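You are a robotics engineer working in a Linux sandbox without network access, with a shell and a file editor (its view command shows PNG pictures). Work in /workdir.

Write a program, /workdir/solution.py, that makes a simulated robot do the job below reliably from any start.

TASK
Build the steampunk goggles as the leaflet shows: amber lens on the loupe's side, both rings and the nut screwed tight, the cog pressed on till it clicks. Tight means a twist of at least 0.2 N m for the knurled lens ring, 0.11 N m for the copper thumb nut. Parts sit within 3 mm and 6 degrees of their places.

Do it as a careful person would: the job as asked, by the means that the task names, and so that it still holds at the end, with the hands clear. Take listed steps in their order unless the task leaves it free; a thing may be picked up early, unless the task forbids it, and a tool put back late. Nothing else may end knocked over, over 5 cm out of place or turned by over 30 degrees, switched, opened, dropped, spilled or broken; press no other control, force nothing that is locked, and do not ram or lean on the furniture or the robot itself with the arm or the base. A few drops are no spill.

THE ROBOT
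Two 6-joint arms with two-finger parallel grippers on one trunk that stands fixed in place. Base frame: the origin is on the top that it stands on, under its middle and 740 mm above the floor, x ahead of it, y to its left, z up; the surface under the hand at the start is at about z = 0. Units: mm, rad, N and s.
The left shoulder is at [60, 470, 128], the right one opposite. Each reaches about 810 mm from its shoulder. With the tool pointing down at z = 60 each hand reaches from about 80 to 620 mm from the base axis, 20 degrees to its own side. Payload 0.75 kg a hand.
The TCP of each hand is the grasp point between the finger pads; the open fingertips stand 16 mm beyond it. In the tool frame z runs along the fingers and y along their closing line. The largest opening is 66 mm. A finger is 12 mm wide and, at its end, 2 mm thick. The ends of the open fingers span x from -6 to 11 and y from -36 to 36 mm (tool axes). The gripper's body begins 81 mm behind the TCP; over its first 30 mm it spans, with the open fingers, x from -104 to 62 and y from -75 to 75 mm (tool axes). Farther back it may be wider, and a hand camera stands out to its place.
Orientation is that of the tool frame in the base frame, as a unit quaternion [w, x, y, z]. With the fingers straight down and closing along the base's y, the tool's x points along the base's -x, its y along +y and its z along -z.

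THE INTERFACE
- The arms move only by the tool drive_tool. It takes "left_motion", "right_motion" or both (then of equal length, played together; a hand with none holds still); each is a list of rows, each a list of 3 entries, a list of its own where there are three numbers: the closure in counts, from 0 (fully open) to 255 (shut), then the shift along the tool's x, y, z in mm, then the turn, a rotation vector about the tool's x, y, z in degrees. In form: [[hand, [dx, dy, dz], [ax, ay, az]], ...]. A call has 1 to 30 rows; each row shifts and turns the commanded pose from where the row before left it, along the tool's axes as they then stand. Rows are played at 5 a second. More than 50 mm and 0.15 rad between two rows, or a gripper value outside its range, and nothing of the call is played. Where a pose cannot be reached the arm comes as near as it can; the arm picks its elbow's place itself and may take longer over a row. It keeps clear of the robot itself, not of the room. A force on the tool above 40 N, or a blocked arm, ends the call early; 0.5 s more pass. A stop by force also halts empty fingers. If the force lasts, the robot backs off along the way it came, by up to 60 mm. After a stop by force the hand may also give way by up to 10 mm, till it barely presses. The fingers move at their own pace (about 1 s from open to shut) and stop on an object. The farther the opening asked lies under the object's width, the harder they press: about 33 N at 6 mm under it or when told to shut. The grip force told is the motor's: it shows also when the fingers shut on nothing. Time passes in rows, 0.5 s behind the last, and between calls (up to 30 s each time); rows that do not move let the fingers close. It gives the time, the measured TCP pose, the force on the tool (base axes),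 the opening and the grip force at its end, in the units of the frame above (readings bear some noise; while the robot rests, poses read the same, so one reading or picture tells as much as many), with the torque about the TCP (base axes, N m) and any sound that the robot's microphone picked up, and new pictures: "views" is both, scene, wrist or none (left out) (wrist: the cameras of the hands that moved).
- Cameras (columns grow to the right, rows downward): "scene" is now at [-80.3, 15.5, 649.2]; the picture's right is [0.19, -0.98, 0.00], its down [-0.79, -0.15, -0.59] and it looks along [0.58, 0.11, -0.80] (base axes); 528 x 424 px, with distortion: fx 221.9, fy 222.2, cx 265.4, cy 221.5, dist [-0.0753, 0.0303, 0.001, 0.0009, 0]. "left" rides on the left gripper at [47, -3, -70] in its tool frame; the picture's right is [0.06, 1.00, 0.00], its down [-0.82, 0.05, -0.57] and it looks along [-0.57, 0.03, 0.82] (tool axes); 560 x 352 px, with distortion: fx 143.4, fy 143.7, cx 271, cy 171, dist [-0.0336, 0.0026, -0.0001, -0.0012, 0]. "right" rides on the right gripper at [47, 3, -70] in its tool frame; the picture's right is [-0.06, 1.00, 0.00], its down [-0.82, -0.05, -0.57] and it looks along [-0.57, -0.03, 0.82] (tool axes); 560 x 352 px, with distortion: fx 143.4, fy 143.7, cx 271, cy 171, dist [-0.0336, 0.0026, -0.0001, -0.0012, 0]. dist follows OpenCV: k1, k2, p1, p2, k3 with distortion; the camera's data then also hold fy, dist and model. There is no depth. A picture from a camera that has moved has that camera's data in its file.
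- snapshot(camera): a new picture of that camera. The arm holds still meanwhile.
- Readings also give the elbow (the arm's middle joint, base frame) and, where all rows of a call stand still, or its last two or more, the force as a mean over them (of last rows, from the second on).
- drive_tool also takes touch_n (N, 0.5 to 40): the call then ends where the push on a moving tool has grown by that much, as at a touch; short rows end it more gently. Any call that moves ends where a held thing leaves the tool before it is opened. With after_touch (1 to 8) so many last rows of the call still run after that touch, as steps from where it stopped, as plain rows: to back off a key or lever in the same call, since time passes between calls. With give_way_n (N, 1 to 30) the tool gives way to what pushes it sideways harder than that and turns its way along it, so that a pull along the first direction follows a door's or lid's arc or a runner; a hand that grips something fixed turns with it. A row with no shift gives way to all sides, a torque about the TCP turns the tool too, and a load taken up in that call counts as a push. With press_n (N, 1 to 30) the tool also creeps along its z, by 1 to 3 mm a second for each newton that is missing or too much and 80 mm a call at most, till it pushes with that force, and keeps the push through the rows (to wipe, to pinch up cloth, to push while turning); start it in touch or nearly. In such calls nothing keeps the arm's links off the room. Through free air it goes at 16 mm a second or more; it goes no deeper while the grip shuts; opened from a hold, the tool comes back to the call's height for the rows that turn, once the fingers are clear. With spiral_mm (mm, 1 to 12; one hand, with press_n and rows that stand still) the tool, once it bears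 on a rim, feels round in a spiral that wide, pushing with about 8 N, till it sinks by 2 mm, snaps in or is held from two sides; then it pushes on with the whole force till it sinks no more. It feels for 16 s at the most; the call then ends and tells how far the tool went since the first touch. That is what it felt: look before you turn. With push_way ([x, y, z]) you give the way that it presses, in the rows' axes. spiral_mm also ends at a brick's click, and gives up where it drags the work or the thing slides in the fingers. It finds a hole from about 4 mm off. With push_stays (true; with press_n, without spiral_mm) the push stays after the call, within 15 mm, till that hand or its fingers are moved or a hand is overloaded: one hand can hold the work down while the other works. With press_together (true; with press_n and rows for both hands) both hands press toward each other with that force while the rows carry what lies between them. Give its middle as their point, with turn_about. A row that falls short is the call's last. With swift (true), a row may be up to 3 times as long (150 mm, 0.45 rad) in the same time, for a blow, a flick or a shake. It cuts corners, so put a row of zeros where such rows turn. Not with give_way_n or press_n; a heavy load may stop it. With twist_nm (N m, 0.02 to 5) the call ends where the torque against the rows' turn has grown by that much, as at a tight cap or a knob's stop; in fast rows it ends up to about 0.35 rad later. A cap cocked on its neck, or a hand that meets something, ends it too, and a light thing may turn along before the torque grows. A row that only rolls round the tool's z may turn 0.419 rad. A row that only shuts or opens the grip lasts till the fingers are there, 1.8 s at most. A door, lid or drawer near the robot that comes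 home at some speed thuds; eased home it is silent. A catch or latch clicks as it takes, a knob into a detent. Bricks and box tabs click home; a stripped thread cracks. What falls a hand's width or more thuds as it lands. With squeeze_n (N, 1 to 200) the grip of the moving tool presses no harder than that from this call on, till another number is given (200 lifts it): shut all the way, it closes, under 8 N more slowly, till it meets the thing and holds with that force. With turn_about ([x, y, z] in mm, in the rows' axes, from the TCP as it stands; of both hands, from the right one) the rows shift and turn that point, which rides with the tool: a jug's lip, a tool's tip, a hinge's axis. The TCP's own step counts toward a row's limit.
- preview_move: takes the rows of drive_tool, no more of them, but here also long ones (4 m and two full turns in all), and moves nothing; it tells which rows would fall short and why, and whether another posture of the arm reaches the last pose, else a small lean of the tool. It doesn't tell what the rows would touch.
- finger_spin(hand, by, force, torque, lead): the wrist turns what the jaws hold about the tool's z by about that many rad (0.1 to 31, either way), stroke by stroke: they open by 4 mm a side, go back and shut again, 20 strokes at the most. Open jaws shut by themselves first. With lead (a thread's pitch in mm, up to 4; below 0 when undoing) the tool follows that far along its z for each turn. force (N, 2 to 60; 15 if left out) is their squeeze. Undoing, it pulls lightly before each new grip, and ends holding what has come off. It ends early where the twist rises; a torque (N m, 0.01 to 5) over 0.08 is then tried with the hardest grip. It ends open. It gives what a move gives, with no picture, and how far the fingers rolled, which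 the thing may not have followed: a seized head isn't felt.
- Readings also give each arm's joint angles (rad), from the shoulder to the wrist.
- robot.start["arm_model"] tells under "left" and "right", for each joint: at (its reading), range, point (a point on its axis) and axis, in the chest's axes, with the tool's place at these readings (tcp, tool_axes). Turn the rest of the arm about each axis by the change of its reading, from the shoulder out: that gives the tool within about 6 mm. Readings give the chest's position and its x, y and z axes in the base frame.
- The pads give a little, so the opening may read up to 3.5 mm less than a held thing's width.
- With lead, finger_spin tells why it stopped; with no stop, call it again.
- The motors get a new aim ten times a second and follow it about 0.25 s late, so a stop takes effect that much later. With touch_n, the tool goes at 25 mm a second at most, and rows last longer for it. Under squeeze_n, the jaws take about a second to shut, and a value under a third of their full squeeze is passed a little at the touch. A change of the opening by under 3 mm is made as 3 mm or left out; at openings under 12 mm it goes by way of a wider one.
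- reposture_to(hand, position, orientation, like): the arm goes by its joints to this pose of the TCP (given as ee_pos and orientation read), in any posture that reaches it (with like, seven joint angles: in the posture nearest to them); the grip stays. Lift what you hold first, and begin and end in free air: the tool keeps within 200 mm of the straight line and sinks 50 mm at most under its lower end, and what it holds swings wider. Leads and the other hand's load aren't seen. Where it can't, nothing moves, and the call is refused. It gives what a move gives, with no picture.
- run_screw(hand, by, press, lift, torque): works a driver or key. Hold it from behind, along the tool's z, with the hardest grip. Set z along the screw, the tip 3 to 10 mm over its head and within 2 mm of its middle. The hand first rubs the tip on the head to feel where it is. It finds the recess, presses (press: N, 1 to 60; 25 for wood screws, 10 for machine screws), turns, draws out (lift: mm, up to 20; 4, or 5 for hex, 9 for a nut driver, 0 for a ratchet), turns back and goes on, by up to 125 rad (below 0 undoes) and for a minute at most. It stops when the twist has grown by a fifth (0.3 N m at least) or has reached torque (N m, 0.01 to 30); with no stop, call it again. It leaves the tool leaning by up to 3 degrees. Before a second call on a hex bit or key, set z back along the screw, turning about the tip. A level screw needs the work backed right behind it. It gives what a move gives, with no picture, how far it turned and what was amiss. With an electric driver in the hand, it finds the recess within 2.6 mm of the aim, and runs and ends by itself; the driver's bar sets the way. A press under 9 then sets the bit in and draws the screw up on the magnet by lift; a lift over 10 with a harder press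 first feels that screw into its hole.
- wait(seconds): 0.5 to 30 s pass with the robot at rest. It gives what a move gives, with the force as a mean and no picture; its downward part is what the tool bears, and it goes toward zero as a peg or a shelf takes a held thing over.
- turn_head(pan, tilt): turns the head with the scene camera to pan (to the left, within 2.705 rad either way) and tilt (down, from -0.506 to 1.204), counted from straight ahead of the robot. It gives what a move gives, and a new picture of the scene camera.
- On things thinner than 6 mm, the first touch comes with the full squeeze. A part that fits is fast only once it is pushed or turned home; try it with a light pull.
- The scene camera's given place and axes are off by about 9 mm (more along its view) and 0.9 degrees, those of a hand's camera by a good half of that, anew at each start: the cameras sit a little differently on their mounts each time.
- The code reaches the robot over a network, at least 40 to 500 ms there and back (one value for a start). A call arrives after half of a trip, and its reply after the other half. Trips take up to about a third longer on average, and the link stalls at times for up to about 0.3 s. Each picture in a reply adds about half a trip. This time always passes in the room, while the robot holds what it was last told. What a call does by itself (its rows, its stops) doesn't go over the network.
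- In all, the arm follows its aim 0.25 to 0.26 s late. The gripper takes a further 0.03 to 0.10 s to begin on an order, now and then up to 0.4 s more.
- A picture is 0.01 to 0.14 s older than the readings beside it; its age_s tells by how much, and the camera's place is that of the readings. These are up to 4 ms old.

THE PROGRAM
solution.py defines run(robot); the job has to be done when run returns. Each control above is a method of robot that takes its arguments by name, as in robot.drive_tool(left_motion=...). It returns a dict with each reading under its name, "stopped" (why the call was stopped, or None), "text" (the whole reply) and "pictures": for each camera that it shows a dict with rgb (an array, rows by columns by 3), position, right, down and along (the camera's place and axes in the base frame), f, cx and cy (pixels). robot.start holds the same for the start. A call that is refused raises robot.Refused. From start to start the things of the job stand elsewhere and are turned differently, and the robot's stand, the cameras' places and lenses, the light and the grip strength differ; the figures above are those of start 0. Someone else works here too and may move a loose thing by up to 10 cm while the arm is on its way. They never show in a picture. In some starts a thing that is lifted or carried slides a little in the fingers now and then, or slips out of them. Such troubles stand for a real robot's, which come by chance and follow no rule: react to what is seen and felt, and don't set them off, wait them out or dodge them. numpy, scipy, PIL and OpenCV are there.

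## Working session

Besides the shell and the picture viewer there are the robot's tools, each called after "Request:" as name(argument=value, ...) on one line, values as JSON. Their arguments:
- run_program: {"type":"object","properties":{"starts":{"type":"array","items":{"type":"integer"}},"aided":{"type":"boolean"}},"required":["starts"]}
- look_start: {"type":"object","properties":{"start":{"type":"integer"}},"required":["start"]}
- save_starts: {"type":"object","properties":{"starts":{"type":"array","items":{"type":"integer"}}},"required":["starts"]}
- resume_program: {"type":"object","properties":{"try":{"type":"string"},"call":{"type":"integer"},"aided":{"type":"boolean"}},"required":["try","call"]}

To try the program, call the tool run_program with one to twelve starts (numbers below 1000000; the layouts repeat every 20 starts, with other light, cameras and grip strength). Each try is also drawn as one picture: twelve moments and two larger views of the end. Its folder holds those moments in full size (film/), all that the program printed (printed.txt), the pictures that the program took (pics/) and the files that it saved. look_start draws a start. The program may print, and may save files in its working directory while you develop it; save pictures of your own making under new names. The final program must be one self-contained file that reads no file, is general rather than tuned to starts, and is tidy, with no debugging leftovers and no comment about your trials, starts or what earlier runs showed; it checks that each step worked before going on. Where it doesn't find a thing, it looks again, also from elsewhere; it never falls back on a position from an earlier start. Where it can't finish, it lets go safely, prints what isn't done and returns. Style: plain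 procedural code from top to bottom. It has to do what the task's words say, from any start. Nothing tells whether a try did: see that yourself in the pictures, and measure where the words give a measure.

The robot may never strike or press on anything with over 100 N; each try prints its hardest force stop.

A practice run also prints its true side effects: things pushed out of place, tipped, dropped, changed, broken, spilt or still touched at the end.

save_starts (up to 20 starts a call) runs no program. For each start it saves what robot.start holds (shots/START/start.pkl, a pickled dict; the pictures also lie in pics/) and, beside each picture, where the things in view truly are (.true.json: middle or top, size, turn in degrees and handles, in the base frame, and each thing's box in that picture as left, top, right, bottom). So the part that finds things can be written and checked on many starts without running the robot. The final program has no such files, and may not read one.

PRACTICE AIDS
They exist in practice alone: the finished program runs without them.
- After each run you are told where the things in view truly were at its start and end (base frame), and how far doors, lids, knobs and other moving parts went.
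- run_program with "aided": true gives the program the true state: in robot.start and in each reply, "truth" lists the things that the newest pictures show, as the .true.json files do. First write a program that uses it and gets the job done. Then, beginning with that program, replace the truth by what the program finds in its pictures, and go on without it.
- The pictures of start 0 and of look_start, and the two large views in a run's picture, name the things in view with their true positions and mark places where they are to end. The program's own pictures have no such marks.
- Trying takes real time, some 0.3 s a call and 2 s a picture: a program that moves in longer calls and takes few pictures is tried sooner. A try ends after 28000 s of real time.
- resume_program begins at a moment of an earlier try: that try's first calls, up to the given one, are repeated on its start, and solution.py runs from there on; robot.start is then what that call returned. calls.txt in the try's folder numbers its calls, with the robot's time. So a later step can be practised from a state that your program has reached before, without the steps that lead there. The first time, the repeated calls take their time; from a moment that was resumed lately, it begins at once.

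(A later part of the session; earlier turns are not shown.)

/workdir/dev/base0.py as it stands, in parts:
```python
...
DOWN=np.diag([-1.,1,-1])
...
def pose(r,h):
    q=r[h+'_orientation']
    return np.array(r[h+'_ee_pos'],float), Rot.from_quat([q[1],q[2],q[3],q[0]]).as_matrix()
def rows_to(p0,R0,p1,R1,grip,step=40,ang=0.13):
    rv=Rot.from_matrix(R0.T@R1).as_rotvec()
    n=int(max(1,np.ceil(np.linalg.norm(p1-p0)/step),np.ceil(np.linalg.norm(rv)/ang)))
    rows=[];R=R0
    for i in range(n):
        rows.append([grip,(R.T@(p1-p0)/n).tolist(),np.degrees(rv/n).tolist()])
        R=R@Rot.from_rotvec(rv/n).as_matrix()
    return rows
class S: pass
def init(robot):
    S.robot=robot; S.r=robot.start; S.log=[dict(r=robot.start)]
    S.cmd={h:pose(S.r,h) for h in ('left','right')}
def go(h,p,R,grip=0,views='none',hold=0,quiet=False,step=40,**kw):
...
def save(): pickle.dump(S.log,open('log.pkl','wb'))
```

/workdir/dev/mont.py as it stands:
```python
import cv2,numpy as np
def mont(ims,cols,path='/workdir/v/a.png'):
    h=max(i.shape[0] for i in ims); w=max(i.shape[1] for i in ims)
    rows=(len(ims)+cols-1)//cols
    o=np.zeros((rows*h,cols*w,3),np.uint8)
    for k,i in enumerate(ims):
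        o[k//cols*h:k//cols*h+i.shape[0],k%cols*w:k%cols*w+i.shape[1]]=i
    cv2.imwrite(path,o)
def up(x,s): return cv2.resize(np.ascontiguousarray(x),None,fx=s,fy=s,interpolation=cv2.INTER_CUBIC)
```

View /workdir/v/a.png

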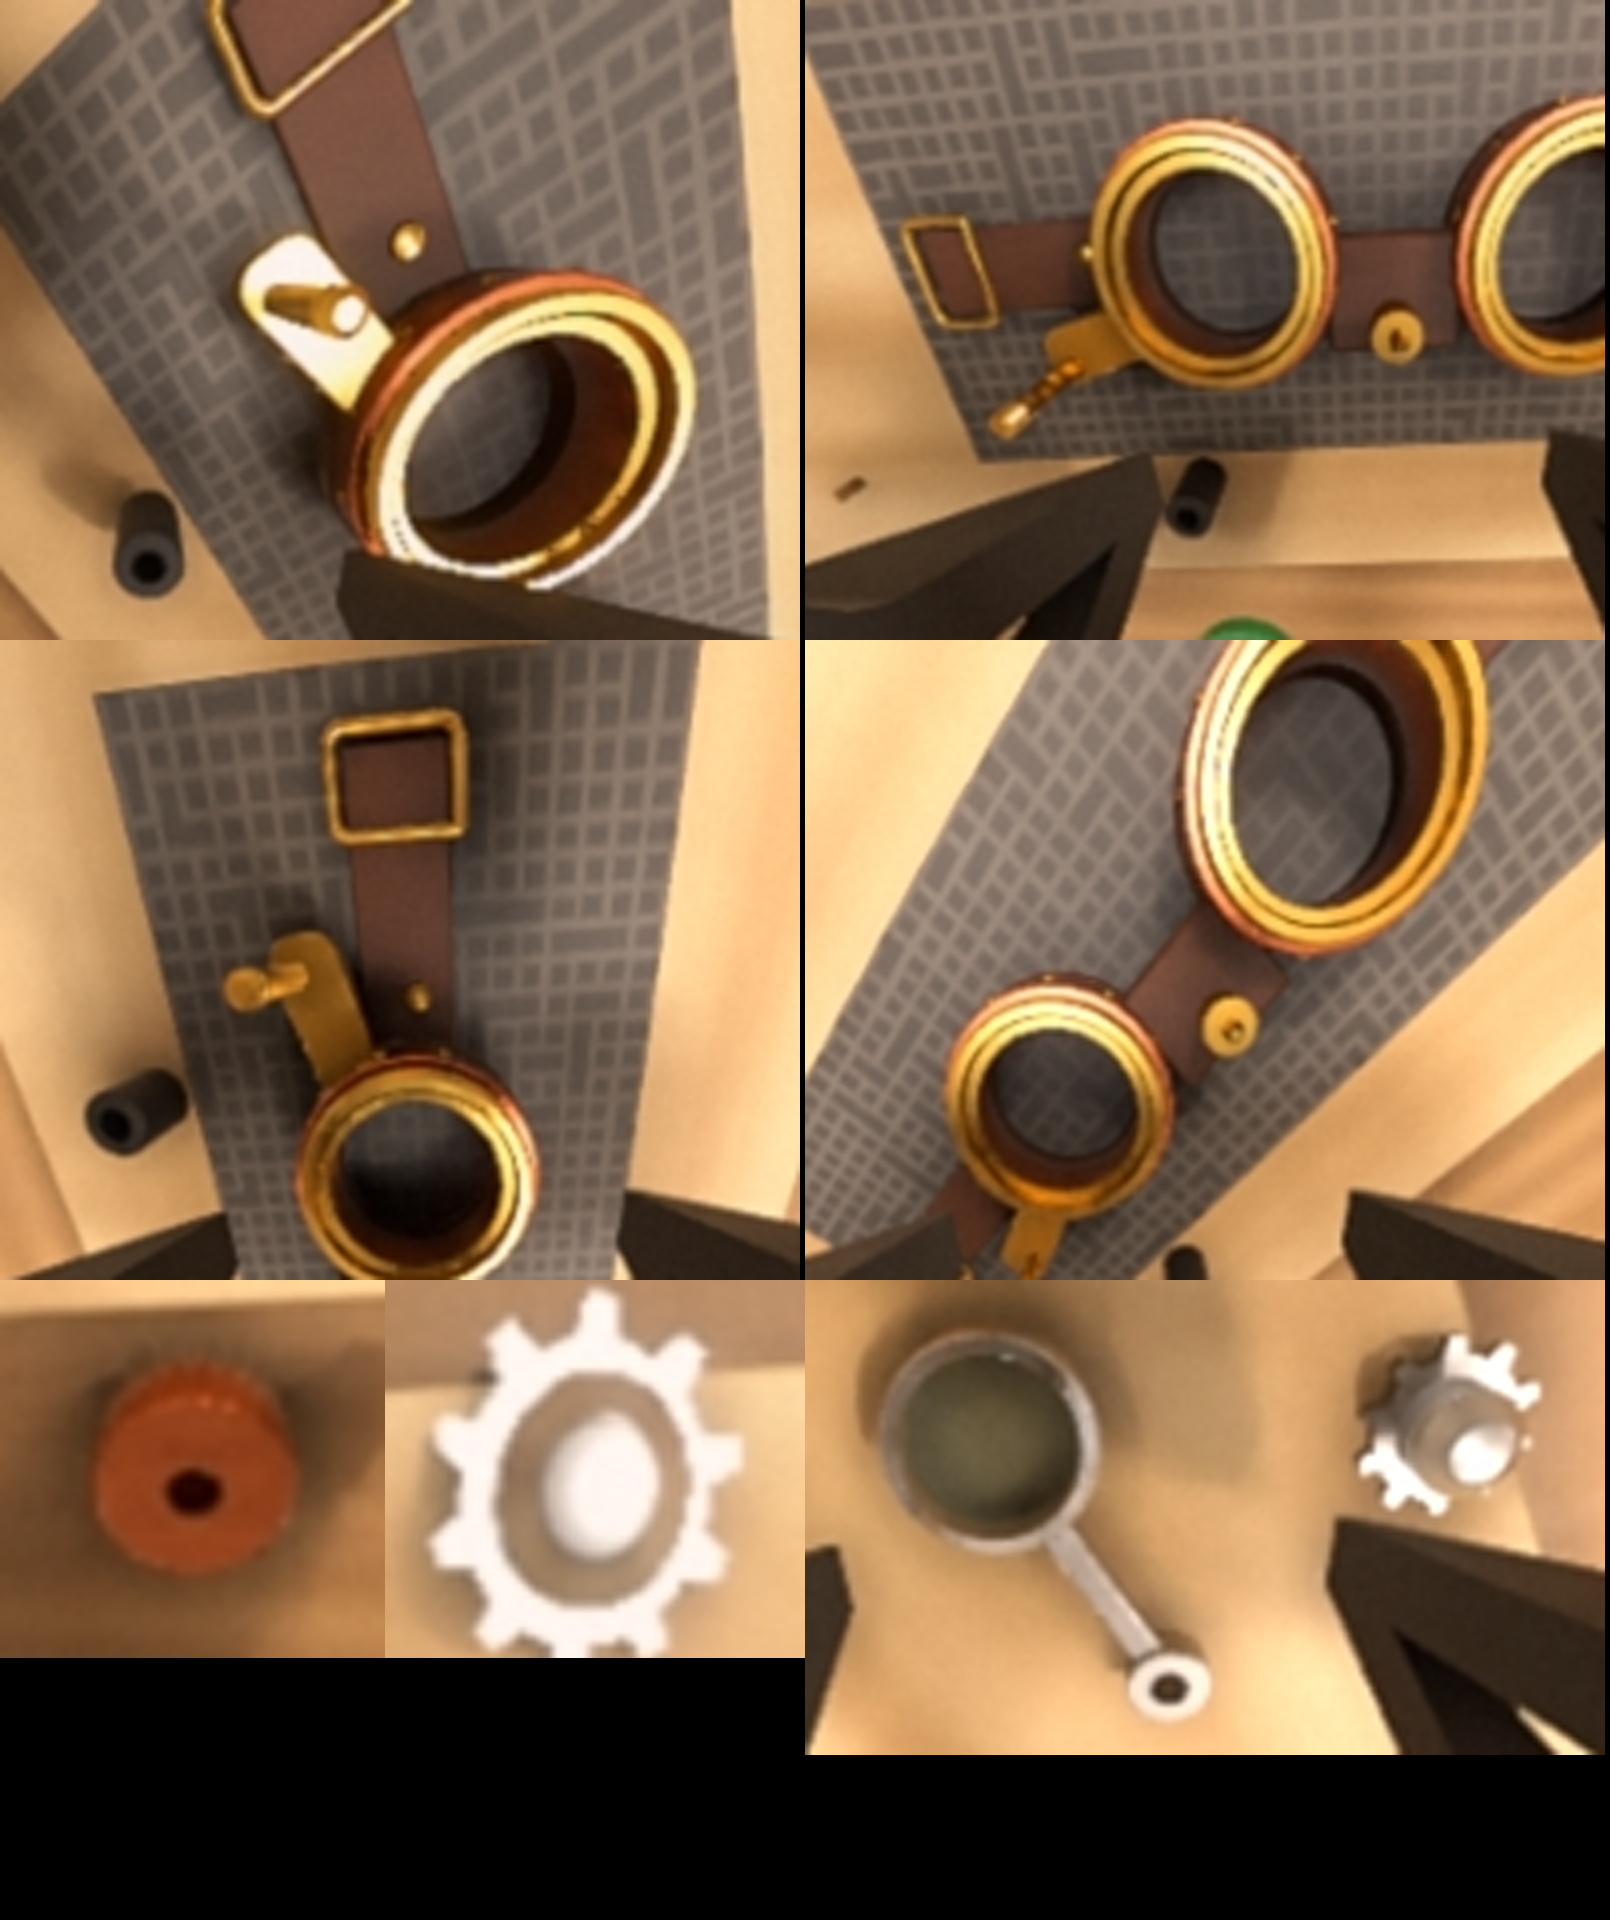

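```bash
cd /workdir; cat > dev/k1.py <<'EOF'
import sys; sys.path.insert(0,'dev')
from base0 import *
from scipy.optimize import least_squares
L=pickle.load(open('runs/003_start2/log.pkl','rb'))
am=L[0]['r']['arm_model']
IDX=[0,1,3,4,5,6]
def rodr(a,t):
    K=np.array([[0,-a[2],a[1]],[a[2],0,-a[0]],[-a[1],a[0],0]])
    return np.eye(3)+np.sin(t)*K+(1-np.cos(t))*K@K
def fk(h,q):
    m=am[h]; R=np.eye(3); p=np.zeros(3)
    for k,j in enumerate(IDX):
        a=np.array(m['axis'][j]); a/=np.linalg.norm(a); c=np.array(m['point'][j])+[0,0,128]
        Rj=rodr(a,q[k]-m['at'][j]); p=p+R@(c-Rj@c); R=R@Rj
    return p+R@(np.array(m['tcp'])+[0,0,128]), R@np.array(m['tool_axes']).T
def ik(h,p,R,q0):
    f=lambda q:(lambda a,b:np.r_[a-p,200*Rot.from_matrix(b@R.T).as_rotvec()])(*fk(h,q))
    return least_squares(f,q0).x
if __name__=='__main__':
  for h in am:
    m=am[h]
    # zero pose
    R=np.eye(3); p=np.zeros(3)
    for j in IDX:
        a=np.array(m['axis'][j]); a/=np.linalg.norm(a); c=np.array(m['point'][j])+[0,0,128]
        print(h,j,p+R@c,R@a)
        Rj=rodr(a,-m['at'][j]); p=p+R@(c-Rj@c); R=R@Rj
    print(fk(h,np.zeros(6)))
  prev={}
  for e in L[1:]:
    h=e['h']; q=np.array(e['r'][h+'_joint angles'])[IDX]
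    p,R=pose(e['r'],h); p2,R2=fk(h,q)
    qc=ik(h,e['p'],e['R'],q)
    print(h[0],'fkerr',(p2-p).round(1),'q',q.round(1),'err mrad',((q-qc)*1000).round(0),'dq',((qc-prev.get(h,qc))*1000).round(0))
    prev[h]=qc
EOF
python3 dev/k1.py
```

```text
left 0 [ 60. 470.  80.] [ 0.  0. -1.]
left 1 [ 60. 470. 128.] [-0.  1.  0.]
left 3 [119.51 470.   427.99] [-0.  1.  0.]
left 4 [119.5  470.   628.06] [ 0.  0. -1.]
left 5 [119.44 469.97 727.99] [0. 1. 0.]
left 6 [119.45 469.99 832.72] [ 0. -0. -1.]
(array([119.32, 469.96, 927.74]), array([[ 1.,  0., -0.],
       [-0.,  1.,  0.],
       [ 0., -0.,  1.]]))
right 0 [  60. -470.   80.] [0. 0. 1.]
right 1 [  60. -470.  128.] [0. 1. 0.]
right 3 [ 119.55 -469.96  428.06] [ 0.  1. -0.]
right 4 [ 119.59 -469.97  628.06] [ 0. -0.  1.]
right 5 [ 119.59 -470.    728.02] [ 0.  1. -0.]
right 6 [ 119.58 -470.04  832.74] [0. 0. 1.]
(array([ 119.54, -470.  ,  927.76]), array([[ 1., -0., -0.],
       [ 0.,  1.,  0.],
       [ 0., -0.,  1.]]))
l fkerr [ 0.1 -0.2  0.3] q [ 0.4 -0.5  2.1  0.   1.6  0.4] err mrad [-2.  3. -8.  7. -5.  1.] dq [0. 0. 0. 0. 0. 0.]
r fkerr [-0.2  0.  -0.8] q [ 1.2  0.4  1.2 -0.   1.5  1.2] err mrad [-1. -6. -2. -3.  1. -3.] dq [0. 0. 0. 0. 0. 0.]
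r fkerr [ 0.1 -0.3 -0.1] q [ 1.2  0.5  1.3 -0.   1.3  1.2] err mrad [-7. -6. -9. -3.  7. -6.] dq [  46.   47.  126.    0. -173.   46.]
r fkerr [ 0.1 -0.1 -0.1] q [ 1.2  0.5  1.4 -0.   1.3  0.5] err mrad [ 3. 14. -3. -3.  1.  5.] dq [ -10.  -20.   33.   -0.  -12. -796.]
r fkerr [-0.4 -0.2 -0.3] q [ 1.2  0.5  1.4 -0.   1.3 -0.3] err mrad [ 5. 12.  1. -2. -2.  9.] dq [ -16.   -1.    2.   -1.   -1. -801.]
r fkerr [0.2 0.1 0.5] q [ 1.2  0.5  1.3 -0.   1.3 -1.1] err mrad [ 5. -5.  6. -4.  1.  8.] dq [ -12.   18.  -29.   -1.   11. -797.]
r fkerr [ 0.3 -0.2  0.4] q [ 1.3  0.7  1.  -0.   1.5 -0.3] err mrad [ -5. -12.  15.  -7.  -7.  -7.] dq [  49.  195. -404.    1.  209.  834.]
r fkerr [-0.2  0.   0.1] q [ 1.2  0.6  1.1 -0.   1.5  1.2] err mrad [ 7. 18. -3. -6. -1. -8.] dq [ -73.  -82.  145.    1.  -63. 1498.]
r fkerr [ 0.1 -0.1  0.4] q [ 1.2  0.5  1.2 -0.   1.4  2. ] err mrad [ 4. 20. -8. -4.  3. -7.] dq [  1. -91. 154.  -0. -64. 786.]
r fkerr [0.1 0.2 0.2] q [ 1.2  0.5  1.3 -0.   1.4  2.8] err mrad [ -7.  14.  -1.  -2.  -2. -12.] dq [ 35. -57.  94.  -1. -37. 820.]
r fkerr [ 0.1  0.6 -0.2] q [ 1.  -0.1  2.  -0.   1.2  1. ] err mrad [12.  9. -9. -3. -1. 15.] dq [ -221.  -513.   683.     1.  -169. -1792.]
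r fkerr [ 0.3 -0.1 -0.3] q [0.8 0.2 1.9 0.  1.  0.8] err mrad [  8. -10.   8.  -1.   2.  11.] dq [-244.  315.  -86.   -0. -229. -244.]
r fkerr [-0.1 -0.3  0.1] q [ 1.2 -0.   2.3 -0.   0.9  1.2] err mrad [-6.  9. -6. -6. -3. -3.] dq [ 393. -263.  334.    0.  -71.  393.]
r fkerr [-0.  -0.4 -0.1] q [ 1.1 -0.   2.3 -0.   0.9  0.1] err mrad [ 3.  2. -6. -2. -0.  5.] dq [  -14.    -8.    10.    -1.    -1. -1060.]
r fkerr [-0.4 -0.   0.3] q [ 1.3 -0.   2.3 -0.   0.9  0.3] err mrad [-8.  1. -5. -3. -3. -7.] dq [192. -19.  15.   0.   4. 192.]
r fkerr [-0.  -0.1  0.4] q [ 1.  -0.1  2.   0.   1.2  1. ] err mrad [  2.  -9.   9.   2.  -2. -18.] dq [-327.  -25. -274.    0.  298.  720.]
r fkerr [ 0.4 -0.   0.6] q [1.1 0.5 1.3 0.  1.4 1.1] err mrad [ -5. -18.  26.  -1.  -9.  -5.] dq [  90.  554. -785.    0.  231.   90.]
r fkerr [-0.3 -0.1  0. ] q [ 1.1  0.5  1.4 -0.   1.2  0.1] err mrad [ -4.  -2. -16.  -2.   9.  12.] dq [    1.    35.   148.    -1.  -182. -1046.]
r fkerr [-0.5  0.3  0.1] q [1.1 0.5 1.2 0.  1.4 1.1] err mrad [-3. 15. -0.  1.  8. -9.] dq [  -1.  -35. -148.    1.  182. 1046.]
r fkerr [-0.2  0.2  0.4] q [ 0.7 -0.3  2.   0.   1.5  0.7] err mrad [ 0. -6.  1.  9. -9.  1.] dq [-369. -829.  783.   -0.   46. -369.]
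l fkerr [-0.1  0.  -0.4] q [ 0.7 -0.   2.1  0.   1.1  0.7] err mrad [ -9. -12.   8.   2.   7. -10.] dq [ 375.  492.  -39.    0. -454.  375.]
l fkerr [-0.3  0.  -0.3] q [0.7 0.1 2.1 0.  0.9 0.7] err mrad [ -3.  -4. -15.   2.   5.  -2.] dq [  -6.  104.   83.    0. -187.   -6.]
l fkerr [0.2 0.2 0. ] q [0.6 0.2 2.  0.  1.  0.6] err mrad [ 4. -5.  6.  2. -3.  5.] dq [ -91.  109. -152.   -0.   44.  -91.]
l fkerr [-0.2  0.2 -0.4] q [ 1.2 -0.   2.3 -0.   0.9  1.2] err mrad [  2.  15.  -7. -10.  -7.   8.] dq [ 611. -248.  327.    0.  -80.  611.]
l fkerr [0.4 0.2 0.1] q [ 1.2  0.3  1.5 -0.   1.3  1.2] err mrad [  9.  -6.  17. -10.  -7.  12.] dq [ -43.  378. -796.   -0.  418.  -43.]
l fkerr [-0.3  0.1 -0.3] q [ 1.2  0.3  1.6 -0.   1.2  1.2] err mrad [ -5.  -2. -12. -10.   6.  -3.] dq [ 21.  18.  77.   0. -95.  21.]
l fkerr [ 0.2  0.2 -0.5] q [ 1.2  0.3  1.6 -0.   1.2  0.4] err mrad [  3.  16.  -5. -10.   1.   7.] dq [ -12.  -17.   27.   -0.   -9. -797.]
l fkerr [-0.  -0.   0.4] q [ 1.2  0.3  1.6 -0.   1.2 -0.4] err mrad [  4.  14.  -5. -10.   1.   6.] dq [ -18.   -0.    1.   -1.   -0. -803.]
l fkerr [-0.4 -0.3 -0.2] q [ 1.2  0.3  1.6 -0.   1.2 -1.2] err mrad [ 4. -3.  6. -6.  2.  8.] dq [ -12.   17.  -26.   -0.    9. -798.]
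l fkerr [0.2 0.2 0.3] q [ 0.7 -0.3  2.   0.   1.5  0.7] err mrad [  1.   6.  -6.  -1.  -5. -12.] dq [-448. -671.  426.    1.  245. 1908.]
```

```bash
cd /workdir; cat > dev/kin.py <<'EOF'
IDX=[0,1,3,4,5,6]
def _r(ax,t):
    c,s=np.cos(t),np.sin(t)
    return np.array([[c,-s,0],[s,c,0],[0,0,1]]) if ax=='z' else np.array([[c,0,s],[0,1,0],[-s,0,c]])
def fk(h,q):
    s=1 if h=='right' else -1
    p=np.array([60,-470*s,128.]); R=_r('z',s*q[0])@_r('y',q[1]); p=p+R@[59.55,0,300]
    R=R@_r('y',q[2]); p=p+R@[0,0,300]
    R=R@_r('z',s*q[3])@_r('y',q[4])@_r('z',s*q[5])
    return p+R@[0,0,199.75],R
def ik(h,p,R,q0):
    q=np.array(q0,float)
    def f(q):
        a,b=fk(h,q); return np.r_[a-p,200*Rot.from_matrix(b@R.T).as_rotvec()]
    for _ in range(30):
        e=f(q)
        if abs(e).max()<1e-4: break
        J=np.array([(f(q+d)-e)/1e-6 for d in np.eye(6)*1e-6]).T
        d=-np.linalg.solve(J.T@J+1e-2*np.eye(6),J.T@e); q+=d*min(1,0.5/abs(d).max())
    return q
def joints(r,h): return np.array(r[h+'_joint angles'])[IDX]
EOF
cat dev/base0.py dev/kin.py - > solution.py <<'EOF'
def run(robot):
    init(robot)
    go('left',[250,400,220],DOWN)
    h='right'
    P=np.array([240,-40,110.])
    def show(tag):
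        p,R=pose(S.r,h); q=ik(h,p,R,joints(S.r,h)); qc=ik(h,*S.cmd[h],q)
        print(tag,'cmd',S.cmd[h][0]-P,'pos',p-P,'qerr',((q-qc)*1000).round(0),S.r[h+'_ft_force'],S.r['clock'])
    go(h,P,DOWN,quiet=True); show('go')
    for t in (1,1,2,4,8,16):
        S.r=robot.wait(seconds=t); show('wait')
    for ax in range(3):
        for k in [1,2,3,4,6,8,7,6,5,4,2,0,-2,-4,0]:
            go(h,P+np.eye(3)[ax]*k,DOWN,quiet=True); show('step')
    for trial in range(3):
        go(h,P+np.random.uniform(-30,30,3),DOWN,quiet=True)
        go(h,P,DOWN,quiet=True); show('go')
        q0=ik(h,P,DOWN,joints(S.r,h))
        amp=np.array([10,22,22,14,12,14])*1e-3
        rows=[]; p0,R0=S.cmd[h]
        n=[6,6,4][trial]
        for k in range(n+1):
            a=(1-k/n)*(-1)**k
            p1,R1=fk(h,q0+amp*a*[1,1,-1,1,1,1])
            rows+=rows_to(p0,R0,p1,R1,0)+[[0,[0,0,0],[0,0,0]]]*(trial>0); p0,R0=p1,R1
        S.r=robot.drive_tool(right_motion=rows); show('dither')
    save()
EOF
```

```text
(no output)
```

Request:
run_program(starts=[2], aided=true)

```text
start 2: the program ran to its end; ended at 95 s after 62 calls; force stops 0; side effects: none; picture: runs/004_start2/film.png
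truly, at the start (base frame, mm): goggle frame middle [220.0, 25.0, 38.0], turned -90.0 degrees; green goggle lens middle [371.0, -33.0, 5.0], turned -80.0 degrees; amber goggle lens middle [154.0, 209.0, 14.0], turned -122.0 degrees; black loupe spacer middle [283.0, -33.0, 22.0], turned -137.0 degrees; swing loupe middle [181.0, -205.0, 13.0], turned -88.0 degrees; knurled lens ring middle [308.0, 256.0, 16.0], turned 18.0 degrees; knurled lens ring middle [170.0, 290.0, 16.0], turned -90.0 degrees; copper thumb nut middle [338.0, -208.0, 7.0], turned 179.0 degrees; silver brow cog middle [128.0, -192.0, 16.0], turned 21.0 degrees; goggles leaflet middle [524.0, 38.0, 133.0], turned -88.0 degrees; goggles project board middle [220.0, 25.0, 11.0], turned -90.0 degrees
truly, at the end (base frame, mm): goggle frame middle [220.0, 25.0, 38.0], turned -90.0 degrees; green goggle lens middle [371.0, -33.0, 5.0], turned -80.0 degrees; amber goggle lens middle [154.0, 209.0, 14.0], turned -122.0 degrees; black loupe spacer middle [283.0, -33.0, 22.0], turned -137.0 degrees; swing loupe middle [181.0, -205.0, 13.0], turned -88.0 degrees; knurled lens ring middle [308.0, 256.0, 16.0], turned 18.0 degrees; knurled lens ring middle [170.0, 290.0, 16.0], turned -90.0 degrees; copper thumb nut middle [338.0, -208.0, 7.0], turned 179.0 degrees; silver brow cog middle [128.0, -192.0, 16.0], turned 21.0 degrees; goggles project board middle [220.0, 25.0, 11.0], turned -90.0 degrees; goggles leaflet middle [524.0, 38.0, 133.0], turned -88.0 degrees; art brush middle [532.0, 690.0, 125.0], turned -176.0 degrees; art brush middle [525.0, 699.0, 126.0], turned -162.0 degrees
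tep cmd [0. 2. 0.] pos [ 1.2  4.  -1.6] qerr [  0.  13. -15.  -2.   8.  -3.] [3.2, 6.5, 1.2] 63.8
step cmd [0. 0. 0.] pos [ 0.3  1.8 -5. ] qerr [  2.  18. -12.  -3.   6.  -1.] [3.4, 10.1, -0.6] 64.7
step cmd [ 0. -2.  0.] pos [-0.4  0.  -5.1] qerr [  3.  20. -14.  -2.   9.  -0.] [4.2, 10.6, -0.1] 65.6
step cmd [ 0. -4.  0.] pos [-1.1 -2.2 -5.4] qerr [  4.  19. -11.  -2.   7.   1.] [2.4, 10.2, -0.4] 66.5
step cmd [0. 0. 0.] pos [-1.2 -2.6 -5.5] qerr [ 1.  6.  9. -3.  1. -2.] [-1.3, -4.8, -3.2] 67.4
step cmd [0. 0. 1.] pos [-0.7 -1.2 -2.9] qerr [ 2.  7.  3. -3.  2. -2.] [-2.2, -4.6, -2.4] 68.4
step cmd [0. 0. 2.] pos [-0.6 -1.3 -2.7] qerr [ 1.  7.  5. -3. -0. -2.] [-2.7, -4.6, -2.9] 69.3
step cmd [0. 0. 3.] pos [-0.8 -1.6 -2.5] qerr [ 1.  8.  6. -2.  0. -3.] [-1.4, -2.6, -2.8] 70.2
step cmd [0. 0. 4.] pos [-0.9 -1.6 -1.6] qerr [ 2.  9.  4. -3.  3. -2.] [-1.4, -3.0, -3.1] 71.1
step cmd [0. 0. 6.] pos [-0.8 -1.8 -0.2] qerr [ 1.  9.  6. -3.  1. -2.] [-1.5, -3.2, -3.3] 72.0
step cmd [0. 0. 8.] pos [-1.  -2.1  1. ] qerr [ 2. 11.  6. -4.  3. -1.] [-2.3, -2.2, -3.5] 72.9
step cmd [0. 0. 7.] pos [-0.9 -2.   1.3] qerr [ 1. 10.  4. -1.  5. -3.] [-0.2, 0.4, -2.6] 73.9
step cmd [0. 0. 6.] pos [-0.8 -1.7  1.5] qerr [ 2. 10.  0. -3.  8. -2.] [0.0, 0.9, -1.7] 74.8
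step cmd [0. 0. 5.] pos [-0.1 -0.7  1.7] qerr [ 0.  7.  0. -2.  3. -3.] [1.7, 2.9, -0.8] 75.7
step cmd [0. 0. 4.] pos [0.1 0.1 1.6] qerr [ 1.  7. -4. -3.  4. -2.] [2.4, 4.4, 0.8] 76.7
step cmd [0. 0. 2.] pos [0.7 1.4 2. ] qerr [  1.   6. -10.  -3.   5.  -3.] [2.1, 4.4, 1.1] 77.5
step cmd [0. 0. 0.] pos [0.5 1.1 0.7] qerr [ 1.  4. -9. -3.  6. -2.] [2.4, 5.3, 1.9] 78.5
step cmd [ 0.  0. -2.] pos [ 0.6  1.3 -0.5] qerr [ 1.  3. -9. -4.  5. -2.] [2.1, 4.3, 1.7] 79.4
step cmd [ 0.  0. -4.] pos [ 1.   1.8 -0.9] qerr [  1.   0. -11.  -4.   5.  -2.] [0.9, 2.5, 2.6] 80.3
step cmd [0. 0. 0.] pos [ 0.3  0.5 -1. ] qerr [ 1.  4. -2. -3. -0. -2.] [0.9, 0.4, 0.3] 81.2
go cmd [0. 0. 0.] pos [-2.6 -0.1 -0.3] qerr [ 6. -3.  5. -3. -2.  3.] [-4.3, -7.5, -1.0] 83.0
dither cmd [0. 0. 0.] pos [-1.6  1.3 -3.3] qerr [ 6.  9. -3. -5.  1.  8.] [2.4, 7.4, 1.4] 85.3
go cmd [0. 0. 0.] pos [ 0.5 -4.3  1.3] qerr [ -4. -13.  16.  -1.  -1.  -8.] [-3.9, -8.7, -0.2] 87.1
dither cmd [0. 0. 0.] pos [ 0.5 -0.6 -3.6] qerr [ 1.  6.  2. -5. -2. -0.] [1.8, 2.4, -0.9] 90.6
go cmd [0. 0. 0.] pos [-2.3  1.6 -2.1] qerr [ 8.  7. -3. -6.  1. 10.] [1.5, 4.6, 1.4] 92.5
dither cmd [0. 0. 0.] pos [ 1.3 -0.4 -1.6] qerr [-1.  2.  2. -5. -4.  2.] [1.1, 4.8, 0.2] 95.2
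```

```bash
cd /workdir; cat runs/004_start2/printed.txt | head -36
```

```text
left [250. 400. 220.] err [ 2.1 -1.5  1.4] [-0.46 -0.34  0.  ] [3.6, -3.4, 3.9] None 1.9
go cmd [0. 0. 0.] pos [1.9 0.3 5.7] qerr [-3. -7. -8. -1.  6. -7.] [1.7, 1.0, 2.2] 3.6
wait cmd [0. 0. 0.] pos [1.7 0.2 4.6] qerr [-2. -7. -4. -2.  2. -6.] [1.1, 0.0, 3.4] 5.3
wait cmd [0. 0. 0.] pos [1.6 0.1 4.2] qerr [-2. -8. -2. -2.  0. -5.] [0.7, -0.5, 2.9] 7.1
wait cmd [0. 0. 0.] pos [1.5 0.2 3.9] qerr [-2. -5. -5. -1.  3. -6.] [0.9, -0.1, 2.6] 9.8
wait cmd [0. 0. 0.] pos [ 1.2 -0.1  3.1] qerr [-2. -5. -3. -2.  3. -7.] [-0.6, -0.3, 2.2] 14.5
wait cmd [0. 0. 0.] pos [ 0.7 -0.4  2. ] qerr [-0. -4. -0. -3.  1. -4.] [0.0, -1.2, 1.8] 23.2
wait cmd [0. 0. 0.] pos [ 0.1 -0.2  1.1] qerr [ 0. -2. -1. -2.  2. -3.] [0.4, -1.1, 1.0] 40.0
step cmd [1. 0. 0.] pos [ 0.1 -0.4  1.1] qerr [ 3. -3.  0. -3.  3. -3.] [-2.2, -4.8, -0.2] 40.9
step cmd [2. 0. 0.] pos [ 0.1 -0.4  1.1] qerr [ 5. -4.  3. -3.  2. -1.] [-3.4, -6.4, -0.6] 41.8
step cmd [3. 0. 0.] pos [ 0.2 -0.3  1.1] qerr [ 6. -5.  4. -3.  2.  1.] [-3.4, -7.6, -1.6] 42.7
step cmd [4. 0. 0.] pos [ 0.3 -0.3  0.7] qerr [ 9. -4.  5. -3.  3.  3.] [-5.0, -9.0, -1.0] 43.6
step cmd [6. 0. 0.] pos [ 2.8 -1.2  1.1] qerr [ 6. -8.  9. -3. -0.  3.] [-5.1, -8.6, -1.0] 44.5
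step cmd [8. 0. 0.] pos [ 4.  -0.8  1.3] qerr [ 8. -8.  9. -3.  0.  3.] [-4.1, -9.1, -2.4] 45.5
step cmd [7. 0. 0.] pos [ 4.1 -0.7  0.9] qerr [ 7. -5.  5. -4.  3.  1.] [-4.9, -8.9, -1.2] 46.4
step cmd [6. 0. 0.] pos [ 4.3 -0.5  0.9] qerr [ 4. -4.  3. -3.  2. -1.] [-2.1, -4.7, 0.4] 47.3
step cmd [5. 0. 0.] pos [ 4.4 -0.4  0.9] qerr [ 2. -2.  0. -3.  3. -3.] [-1.5, -2.9, -0.1] 48.2
step cmd [4. 0. 0.] pos [ 4.4 -0.4  0.9] qerr [ 0. -1. -2. -3.  4. -5.] [-0.9, -2.0, 0.7] 49.1
step cmd [2. 0. 0.] pos [ 4.6 -0.2  0.7] qerr [-4.  1. -4. -4.  2. -9.] [0.8, 2.7, 2.3] 50.0
step cmd [0. 0. 0.] pos [ 4.3 -0.1  0.8] qerr [-7.  4. -9. -4.  3. -8.] [2.5, 4.3, 2.2] 51.0
step cmd [-2.  0.  0.] pos [1.7 0.2 0.3] qerr [ -6.   6. -11.  -3.   6.  -7.] [3.0, 6.2, 1.9] 51.9
step cmd [-4.  0.  0.] pos [-0.1 -0.5 -2.1] qerr [ -7.   9.  -7.  -2.   4. -11.] [4.5, 6.9, 1.2] 52.8
step cmd [0. 0. 0.] pos [-0.3 -0.8 -2.1] qerr [ 1.  3.  3. -2. -0. -3.] [-1.7, -2.2, -2.1] 53.7
step cmd [0. 1. 0.] pos [-0.4 -1.  -2. ] qerr [ 0. -0.  7. -3.  0. -3.] [-1.8, -5.3, -2.4] 54.6
step cmd [0. 2. 0.] pos [-0.1  0.  -0.6] qerr [-0. -2.  6. -2.  2. -4.] [-3.5, -6.8, -2.2] 55.5
step cmd [0. 3. 0.] pos [0.2 0.6 0.2] qerr [-1. -6.  8. -3.  0. -4.] [-3.0, -8.1, -1.6] 56.4
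step cmd [0. 4. 0.] pos [0.1 1.2 1.4] qerr [-1. -9. 10. -3.  0. -5.] [-3.8, -9.0, -1.9] 57.3
step cmd [0. 6. 0.] pos [1.1 2.9 1.1] qerr [-4. -9. 10. -3. -0. -7.] [-3.5, -9.0, -0.8] 58.3
step cmd [0. 8. 0.] pos [1.8 4.6 1.2] qerr [-5. -9. 10. -3. -0. -9.] [-3.3, -9.4, -2.1] 59.2
step cmd [0. 7. 0.] pos [1.8 4.9 0.9] qerr [-4. -3.  2. -3.  4. -7.] [-2.0, -8.8, -1.2] 60.1
step cmd [0. 6. 0.] pos [1.8 5.  0.9] qerr [-3.  1. -4. -3.  6. -6.] [-1.6, -4.0, -0.8] 61.0
step cmd [0. 5. 0.] pos [1.8 5.2 0.9] qerr [-2.  3. -8. -3.  6. -6.] [0.1, 0.1, 0.8] 62.0
step cmd [0. 4. 0.] pos [1.7 5.3 0.7] qerr [ -1.   5. -11.  -2.   5.  -5.] [2.4, 4.1, 1.5] 62.9
step cmd [0. 2. 0.] pos [ 1.2  4.  -1.6] qerr [  0.  13. -15.  -2.   8.  -3.] [3.2, 6.5, 1.2] 63.8
step cmd [0. 0. 0.] pos [ 0.3  1.8 -5. ] qerr [  2.  18. -12.  -3.   6.  -1.] [3.4, 10.1, -0.6] 64.7
step cmd [ 0. -2.  0.] pos [-0.4  0.  -5.1] qerr [  3.  20. -14.  -2.   9.  -0.] [4.2, 10.6, -0.1] 65.6
```

```bash
cd /workdir; cat > dev/vis0.py <<'EOF'
import cv2, numpy as np, pickle, sys
from scipy.spatial.transform import Rotation as Rot
from scipy.optimize import least_squares
np.set_printoptions(precision=2,suppress=True,linewidth=170)
def T_(R=np.eye(3),p=(0,0,0)):
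    T=np.eye(4); T[:3,:3]=R; T[:3,3]=p; return T
def ex(v): return T_(cv2.Rodrigues(np.array(v[3:6],float))[0],v[:3])
def lg(T): return np.r_[T[:3,3],cv2.Rodrigues(T[:3,:3].copy())[0].ravel()]
inv=np.linalg.inv
def ap(T,P): return np.asarray(P,float)@T[:3,:3].T+T[:3,3]
def camT(p):
    U,_,V=np.linalg.svd(np.c_[p['right'],p['down'],p['along']]); return T_(U@V,p['position'])
def proj(p,X):
    z=np.maximum(X[...,2],1e-3); x=X[...,0]/z; y=X[...,1]/z; k1,k2,p1,p2,k3=p['dist']; r=np.minimum(x*x+y*y,9)
    f=1+r*(k1+r*(k2+r*k3))
    return np.stack([p['f']*(x*f+2*p1*x*y+p2*(r+2*x*x))+p['cx'],p['fy']*(y*f+p1*(r+2*y*y)+2*p2*x*y)+p['cy']],-1)
def ray(p,uv):
    K=np.array([[p['f'],0,p['cx']],[0,p['fy'],p['cy']],[0,0,1.]])
    n=cv2.undistortPointsIter(np.array(uv,float).reshape(-1,1,2),K,np.array(p['dist'],float),None,None,(3,50,1e-8)).reshape(-1,2)
    return np.c_[n,np.ones(len(n))]
def ortho(p,T,z,x0,x1,y0,y1,s=1):
    xs=np.arange(x1,x0,-1/s); ys=np.arange(y1,y0,-1/s)
    G=np.stack([*np.meshgrid(xs,ys,indexing='ij'),np.full((len(xs),len(ys)),z)],-1)
    X=ap(inv(T),G); uv=proj(p,X).astype(np.float32); uv[X[...,2]<5]=-9
    return cv2.remap(p['rgb'],uv[...,0],uv[...,1],cv2.INTER_CUBIC)
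EOF
python3 -c "
import sys; sys.path.insert(0,'dev')
from mont import *
from vis0 import *
L=pickle.load(open('runs/003_start2/log.pkl','rb'))
ps=[e['r']['pictures'][e['h']] for e in L[1:] if e['r']['pictures']]
ims=[]
for p in [L[0]['r']['pictures']['scene']]+[ps[i] for i in (0,2,5,7,16,18)]+[L[0]['r']['pictures']['left']]:
    o=ortho(p,camT(p),9.5,90,350,-320,370,1)[:,:,::-1].copy()
    cv2.rectangle(o,(35,30),(655,230),(255,0,0),1); cv2.rectangle(o,(345-130,130-55),(345+130,130+55),(255,0,0),1)
    ims.append(o)
mont(ims,2)
"
```

```text
(no output)
```

View /workdir/v/a.png

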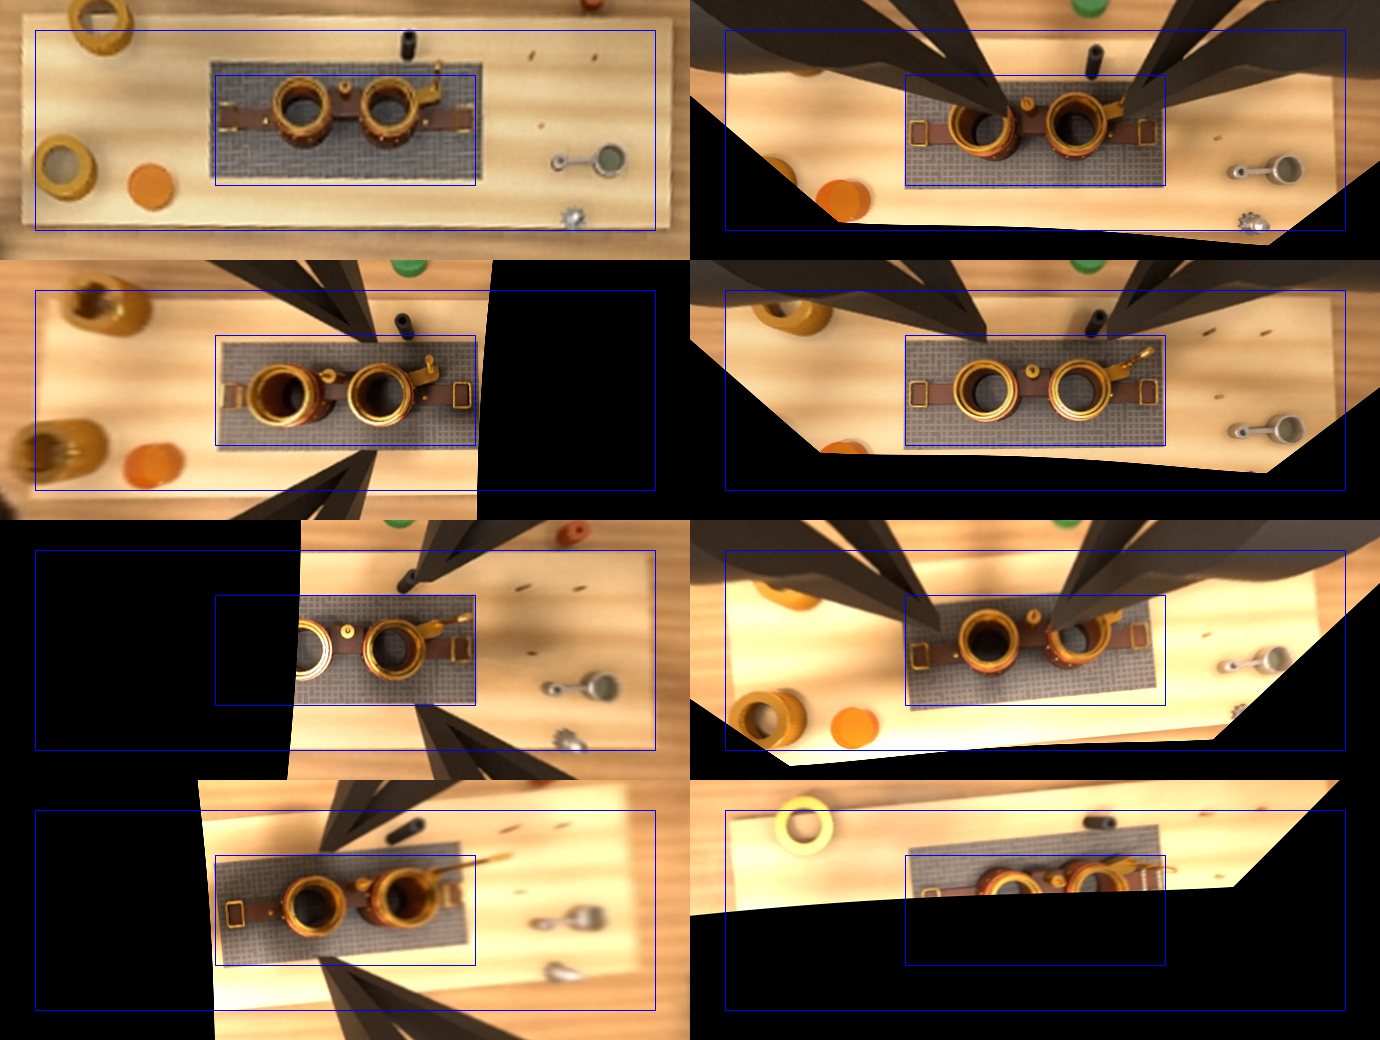

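```bash
cd /workdir; cat >> dev/vis0.py <<'EOF'
def prep(p):
    if 'g' in p: return p
    im=p['rgb'].astype(np.float32)
    b=cv2.GaussianBlur(im,(0,0),0.6)
    p['im']=im
    p['g']=np.dstack([cv2.Scharr(b,-1,1,0)/32,cv2.Scharr(b,-1,0,1)/32])
    return p
def samp(img,uv,inter=cv2.INTER_LINEAR):
    uv=np.asarray(uv,np.float32); sh=uv.shape[:-1]
    uv=uv.reshape(-1,1,2) if uv.ndim==2 else uv
    if img.ndim==3 and img.shape[2]>4:
        return np.concatenate([samp(np.ascontiguousarray(img[...,:3]),uv,inter),samp(np.ascontiguousarray(img[...,3:]),uv,inter)],-1).reshape(*sh,-1)
    o=cv2.remap(img,uv,None,inter,borderMode=cv2.BORDER_CONSTANT)
    return o.reshape(*sh,*img.shape[2:])
def finger_mask(p):
    v=cv2.GaussianBlur(p['rgb'],(0,0),1).astype(int)
    d=((v.max(2)<95)&(v.max(2)-v.min(2)<32)).astype(np.uint8)
    d=cv2.morphologyEx(d,cv2.MORPH_OPEN,np.ones((3,3),np.uint8))
    n,l=cv2.connectedComponents(d)
    m=np.isin(l,[k for k in set(l[-25:,:].ravel()) if k]); m[:128]=0
    return cv2.dilate(m.astype(np.uint8),np.ones((7,7),np.uint8))
def line(a,b,step=4):
    a,b=np.array(a,float),np.array(b,float); n=max(2,int(np.linalg.norm(b-a)/step))
    t=(np.arange(n)+.5)/n
    return np.c_[a+t[:,None]*(b-a),np.tile((b-a)/np.linalg.norm(b-a),(n,1))]
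def rect(hx,hy,z,step):
    c=[(hx,hy,z),(-hx,hy,z),(-hx,-hy,z),(hx,-hy,z)]
    return np.vstack([line(c[i],c[(i+1)%4],step) for i in range(4)])
def circ(x,y,z,r,n=40):
    a=np.arange(n)*2*np.pi/n
    return np.c_[x+r*np.cos(a),y+r*np.sin(a),np.full(n,z),-np.sin(a),np.cos(a),np.zeros(n)]
def to_image(p,T,E):
    X=ap(T,E[:,:3]); uv=proj(p,X); t=proj(p,X+0.05*E[:,3:6]@T[:3,:3].T)-uv
    t/=np.linalg.norm(t,axis=1)[:,None]+1e-12
    ok=(X[:,2]>15)&(uv[:,0]>3)&(uv[:,1]>3)&(uv[:,0]<p['rgb'].shape[1]-4)&(uv[:,1]<p['rgb'].shape[0]-4)&(np.hypot(X[:,0],X[:,1])<2.9*X[:,2])
    if 'mask' in p: ok&=samp(p['mask'],uv,cv2.INTER_NEAREST)==0
    return uv,np.c_[-t[:,1],t[:,0]],ok
def profile(p,uv,n,reach,step=0.5):
    s=np.arange(-reach,reach+.01,step)
    P=uv[:,None]+s[None,:,None]*n[:,None]
    g=samp(p['g'],P,cv2.INTER_CUBIC)
    g=g[...,:3]*n[:,0,None,None]+g[...,3:]*n[:,1,None,None]
    if 'mask' in p: g*=(samp(p['mask'],P,cv2.INTER_NEAREST)==0)[...,None]
    return s,g
def peaks(s,m,sig):
    pk=np.zeros_like(m,bool); pk[:,1:-1]=(m[:,1:-1]>m[:,:-2])&(m[:,1:-1]>=m[:,2:])
    sc=np.where(pk,m,0)*np.exp(-s**2/(2*sig**2))
    k=sc.argmax(1).clip(1,len(s)-2); i=np.arange(len(m))
    a,b,c=m[i,k-1],m[i,k],m[i,k+1]
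    d=s[k]+(s[1]-s[0])*np.clip(0.5*(a-c)/np.minimum(a-2*b+c,-1e-6),-1,1)
    return d,np.where(sc.max(1)>0,b,0)
def draw(p,uv,s=2,col=(255,0,0),im=None,box=None):
    if im is None: im=cv2.resize(p['rgb'][:,:,::-1].copy(),None,fx=s,fy=s,interpolation=cv2.INTER_CUBIC)
    for u in uv: cv2.circle(im,tuple(int(round(x*16)) for x in ((u+.5)*s-.5)),12,col,-1,cv2.LINE_AA,4)
    return im
EOF
cat > dev/c1.py <<'EOF'
import sys; sys.path.insert(0,'dev')
from mont import *
from vis0 import *
def board_edges(mat=(55,130)):
    return np.vstack([rect(100,310,9,5),rect(*mat,10,3)]), np.r_[np.zeros(len(rect(100,310,9,5))),np.ones(len(rect(*mat,10,3)))]
def fit_board(p,TB,T0,sched=(24,16,10,6,4,3,2,2),mat=(55,130)):
    """T0 camera pose guess; returns camera pose, matches"""
    E,kind=board_edges(mat); prep(p)
    v=np.zeros(6)
    rel=lambda v: inv(T0@ex(v))@TB
    for reach in sched:
        uv,n,ok=to_image(p,rel(v),E)
        s,g=profile(p,uv,n,reach)
        # n points outward (or inward): sign by construction
        if reach>4:
            from scipy.ndimage import gaussian_filter1d
            g=gaussian_filter1d(g,2.5,axis=1)
        m=np.where(kind[:,None]==1,g@[.7,.6,.1],-g@[.2,.8,.6]).clip(0)
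        d,st=peaks(s,m,reach*.7)
        w=ok*np.minimum(st/np.where(kind==1,25,8),1)*(st>1.5)
        tg=uv+d[:,None]*n
        f=lambda v:np.r_[w*((proj(p,ap(rel(v),E[:,:3]))-tg)*n).sum(1),v/[30,30,30,.2,.2,.2]*.3]
        r=least_squares(f,v,loss='cauchy',f_scale=max(reach*.12,.3),x_scale=[1,1,1,.01,.01,.01]); v=r.x
    res=((proj(p,ap(rel(v),E[:,:3]))-tg)*n).sum(1)
    good=(w>.3)&(abs(res)<.8)
    cov=inv(r.jac.T@r.jac)*.3**2
    return T0@ex(v),dict(E=E[good],tg=tg[good],n=n[good],kind=kind[good],frac=good.sum()/max(ok.sum(),1),rms=res[good].std(),sd=np.sqrt(np.diag(cov))*[1,1,1,57,57,57])
if __name__=='__main__':
    L=pickle.load(open('runs/003_start2/log.pkl','rb'))
    TB=T_(p=(220,25,0)); out=[]; ims=[]; corr={'left':np.eye(4),'right':np.eye(4)}
    for e in L[1:]:
        if not e['r']['pictures']: continue
        h=e['h']; p=e['r']['pictures'][h]; p['mask']=finger_mask(p); C=camT(p)
        T0=C
        if h=='left': T0=T_(Rot.from_euler('z',-5,degrees=True).as_matrix()@C[:3,:3],C[:3,3])
        T,m=fit_board(p,TB,T0)
        print(h[0],len(m['E']),round(m['frac'],2),round(m['rms'],2),'dpos',T[:3,3]-C[:3,3],'drot',np.degrees(lg(T@inv(C))[3:]),'sd',m['sd'])
        out.append((e,T,m)); ims.append(draw(p,m['tg'],1)[:240])
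    mont(ims,3)
    pickle.dump(out,open('v/c1.pkl','wb'))
EOF
python3 dev/c1.py
```

```text
r 279 0.95 0.17 dpos [-0.99  0.93  1.84] drot [-0.54 -1.43 -0.43] sd [0.12 0.18 0.07 0.06 0.02 0.02]
r 306 0.89 0.11 dpos [1.17 3.17 2.62] drot [-0.62 -1.47 -0.41] sd [0.11 0.19 0.04 0.05 0.03 0.02]
r 353 0.9 0.16 dpos [-0.19  5.57  3.19] drot [-0.55 -1.94 -0.24] sd [0.2  0.1  0.04 0.02 0.05 0.04]
r 337 0.94 0.18 dpos [-2.66  7.06  4.64] drot [-0.24 -2.24 -0.28] sd [0.15 0.2  0.06 0.05 0.04 0.03]
r 318 0.93 0.13 dpos [-0.65  4.82  3.31] drot [-0.49 -1.98 -0.5 ] sd [0.27 0.2  0.14 0.03 0.06 0.05]
r 282 0.93 0.19 dpos [-1.49  1.05  1.33] drot [-0.6  -1.58 -0.5 ] sd [0.12 0.22 0.11 0.08 0.02 0.02]
r 291 0.97 0.13 dpos [-2.61  0.76  2.74] drot [-0.25 -1.14 -0.22] sd [0.21 0.2  0.11 0.05 0.04 0.03]
r 292 0.98 0.13 dpos [-5.11  1.29  3.18] drot [ 0.1  -1.37 -0.21] sd [0.23 0.16 0.12 0.03 0.05 0.04]
r 93 1.0 0.1 dpos [ 1.27 -1.66  2.99] drot [-0.53 -1.    0.28] sd [0.29 0.27 0.26 0.17 0.09 0.03]
r 172 0.82 0.18 dpos [1.37 0.76 3.02] drot [-0.53 -0.83  0.19] sd [0.14 0.1  0.05 0.04 0.03 0.02]
r 361 0.83 0.23 dpos [2.66 3.61 3.57] drot [-0.67 -1.32  0.22] sd [0.13 0.14 0.05 0.03 0.04 0.02]
r 423 0.78 0.18 dpos [2.08 3.77 3.73] drot [-0.53 -1.26  0.19] sd [0.12 0.13 0.07 0.03 0.03 0.03]
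r 263 0.92 0.22 dpos [1.8  3.65 2.79] drot [-0.8  -1.46 -0.35] sd [0.17 0.12 0.11 0.04 0.05 0.03]
l 139 0.92 0.15 dpos [-3.18  1.35  7.3 ] drot [-0.14 -0.4  -5.46] sd [0.32 0.29 0.21 0.13 0.1  0.03]
l 94 0.95 0.14 dpos [-5.17  1.52  7.25] drot [-0.35 -1.4  -5.55] sd [0.39 0.65 0.64 0.42 0.09 0.06]
l 229 0.83 0.24 dpos [-2.53  1.97  7.03] drot [-0.41 -0.15 -5.57] sd [0.14 0.11 0.07 0.04 0.03 0.02]
l 299 0.89 0.26 dpos [-5.36  1.97  6.82] drot [-0.39 -0.79 -5.47] sd [0.16 0.25 0.07 0.07 0.02 0.02]
l 310 0.87 0.31 dpos [-0.79  1.8   7.84] drot [-0.29  0.14 -5.16] sd [0.22 0.4  0.07 0.1  0.06 0.06]
l 385 0.92 0.27 dpos [2.5  1.76 7.7 ] drot [-0.19  0.26 -5.3 ] sd [0.26 0.13 0.05 0.02 0.06 0.06]
l 353 0.94 0.22 dpos [ 3.24 -1.02  7.65] drot [-0.09 -0.01 -5.47] sd [0.14 0.28 0.06 0.07 0.04 0.04]
```

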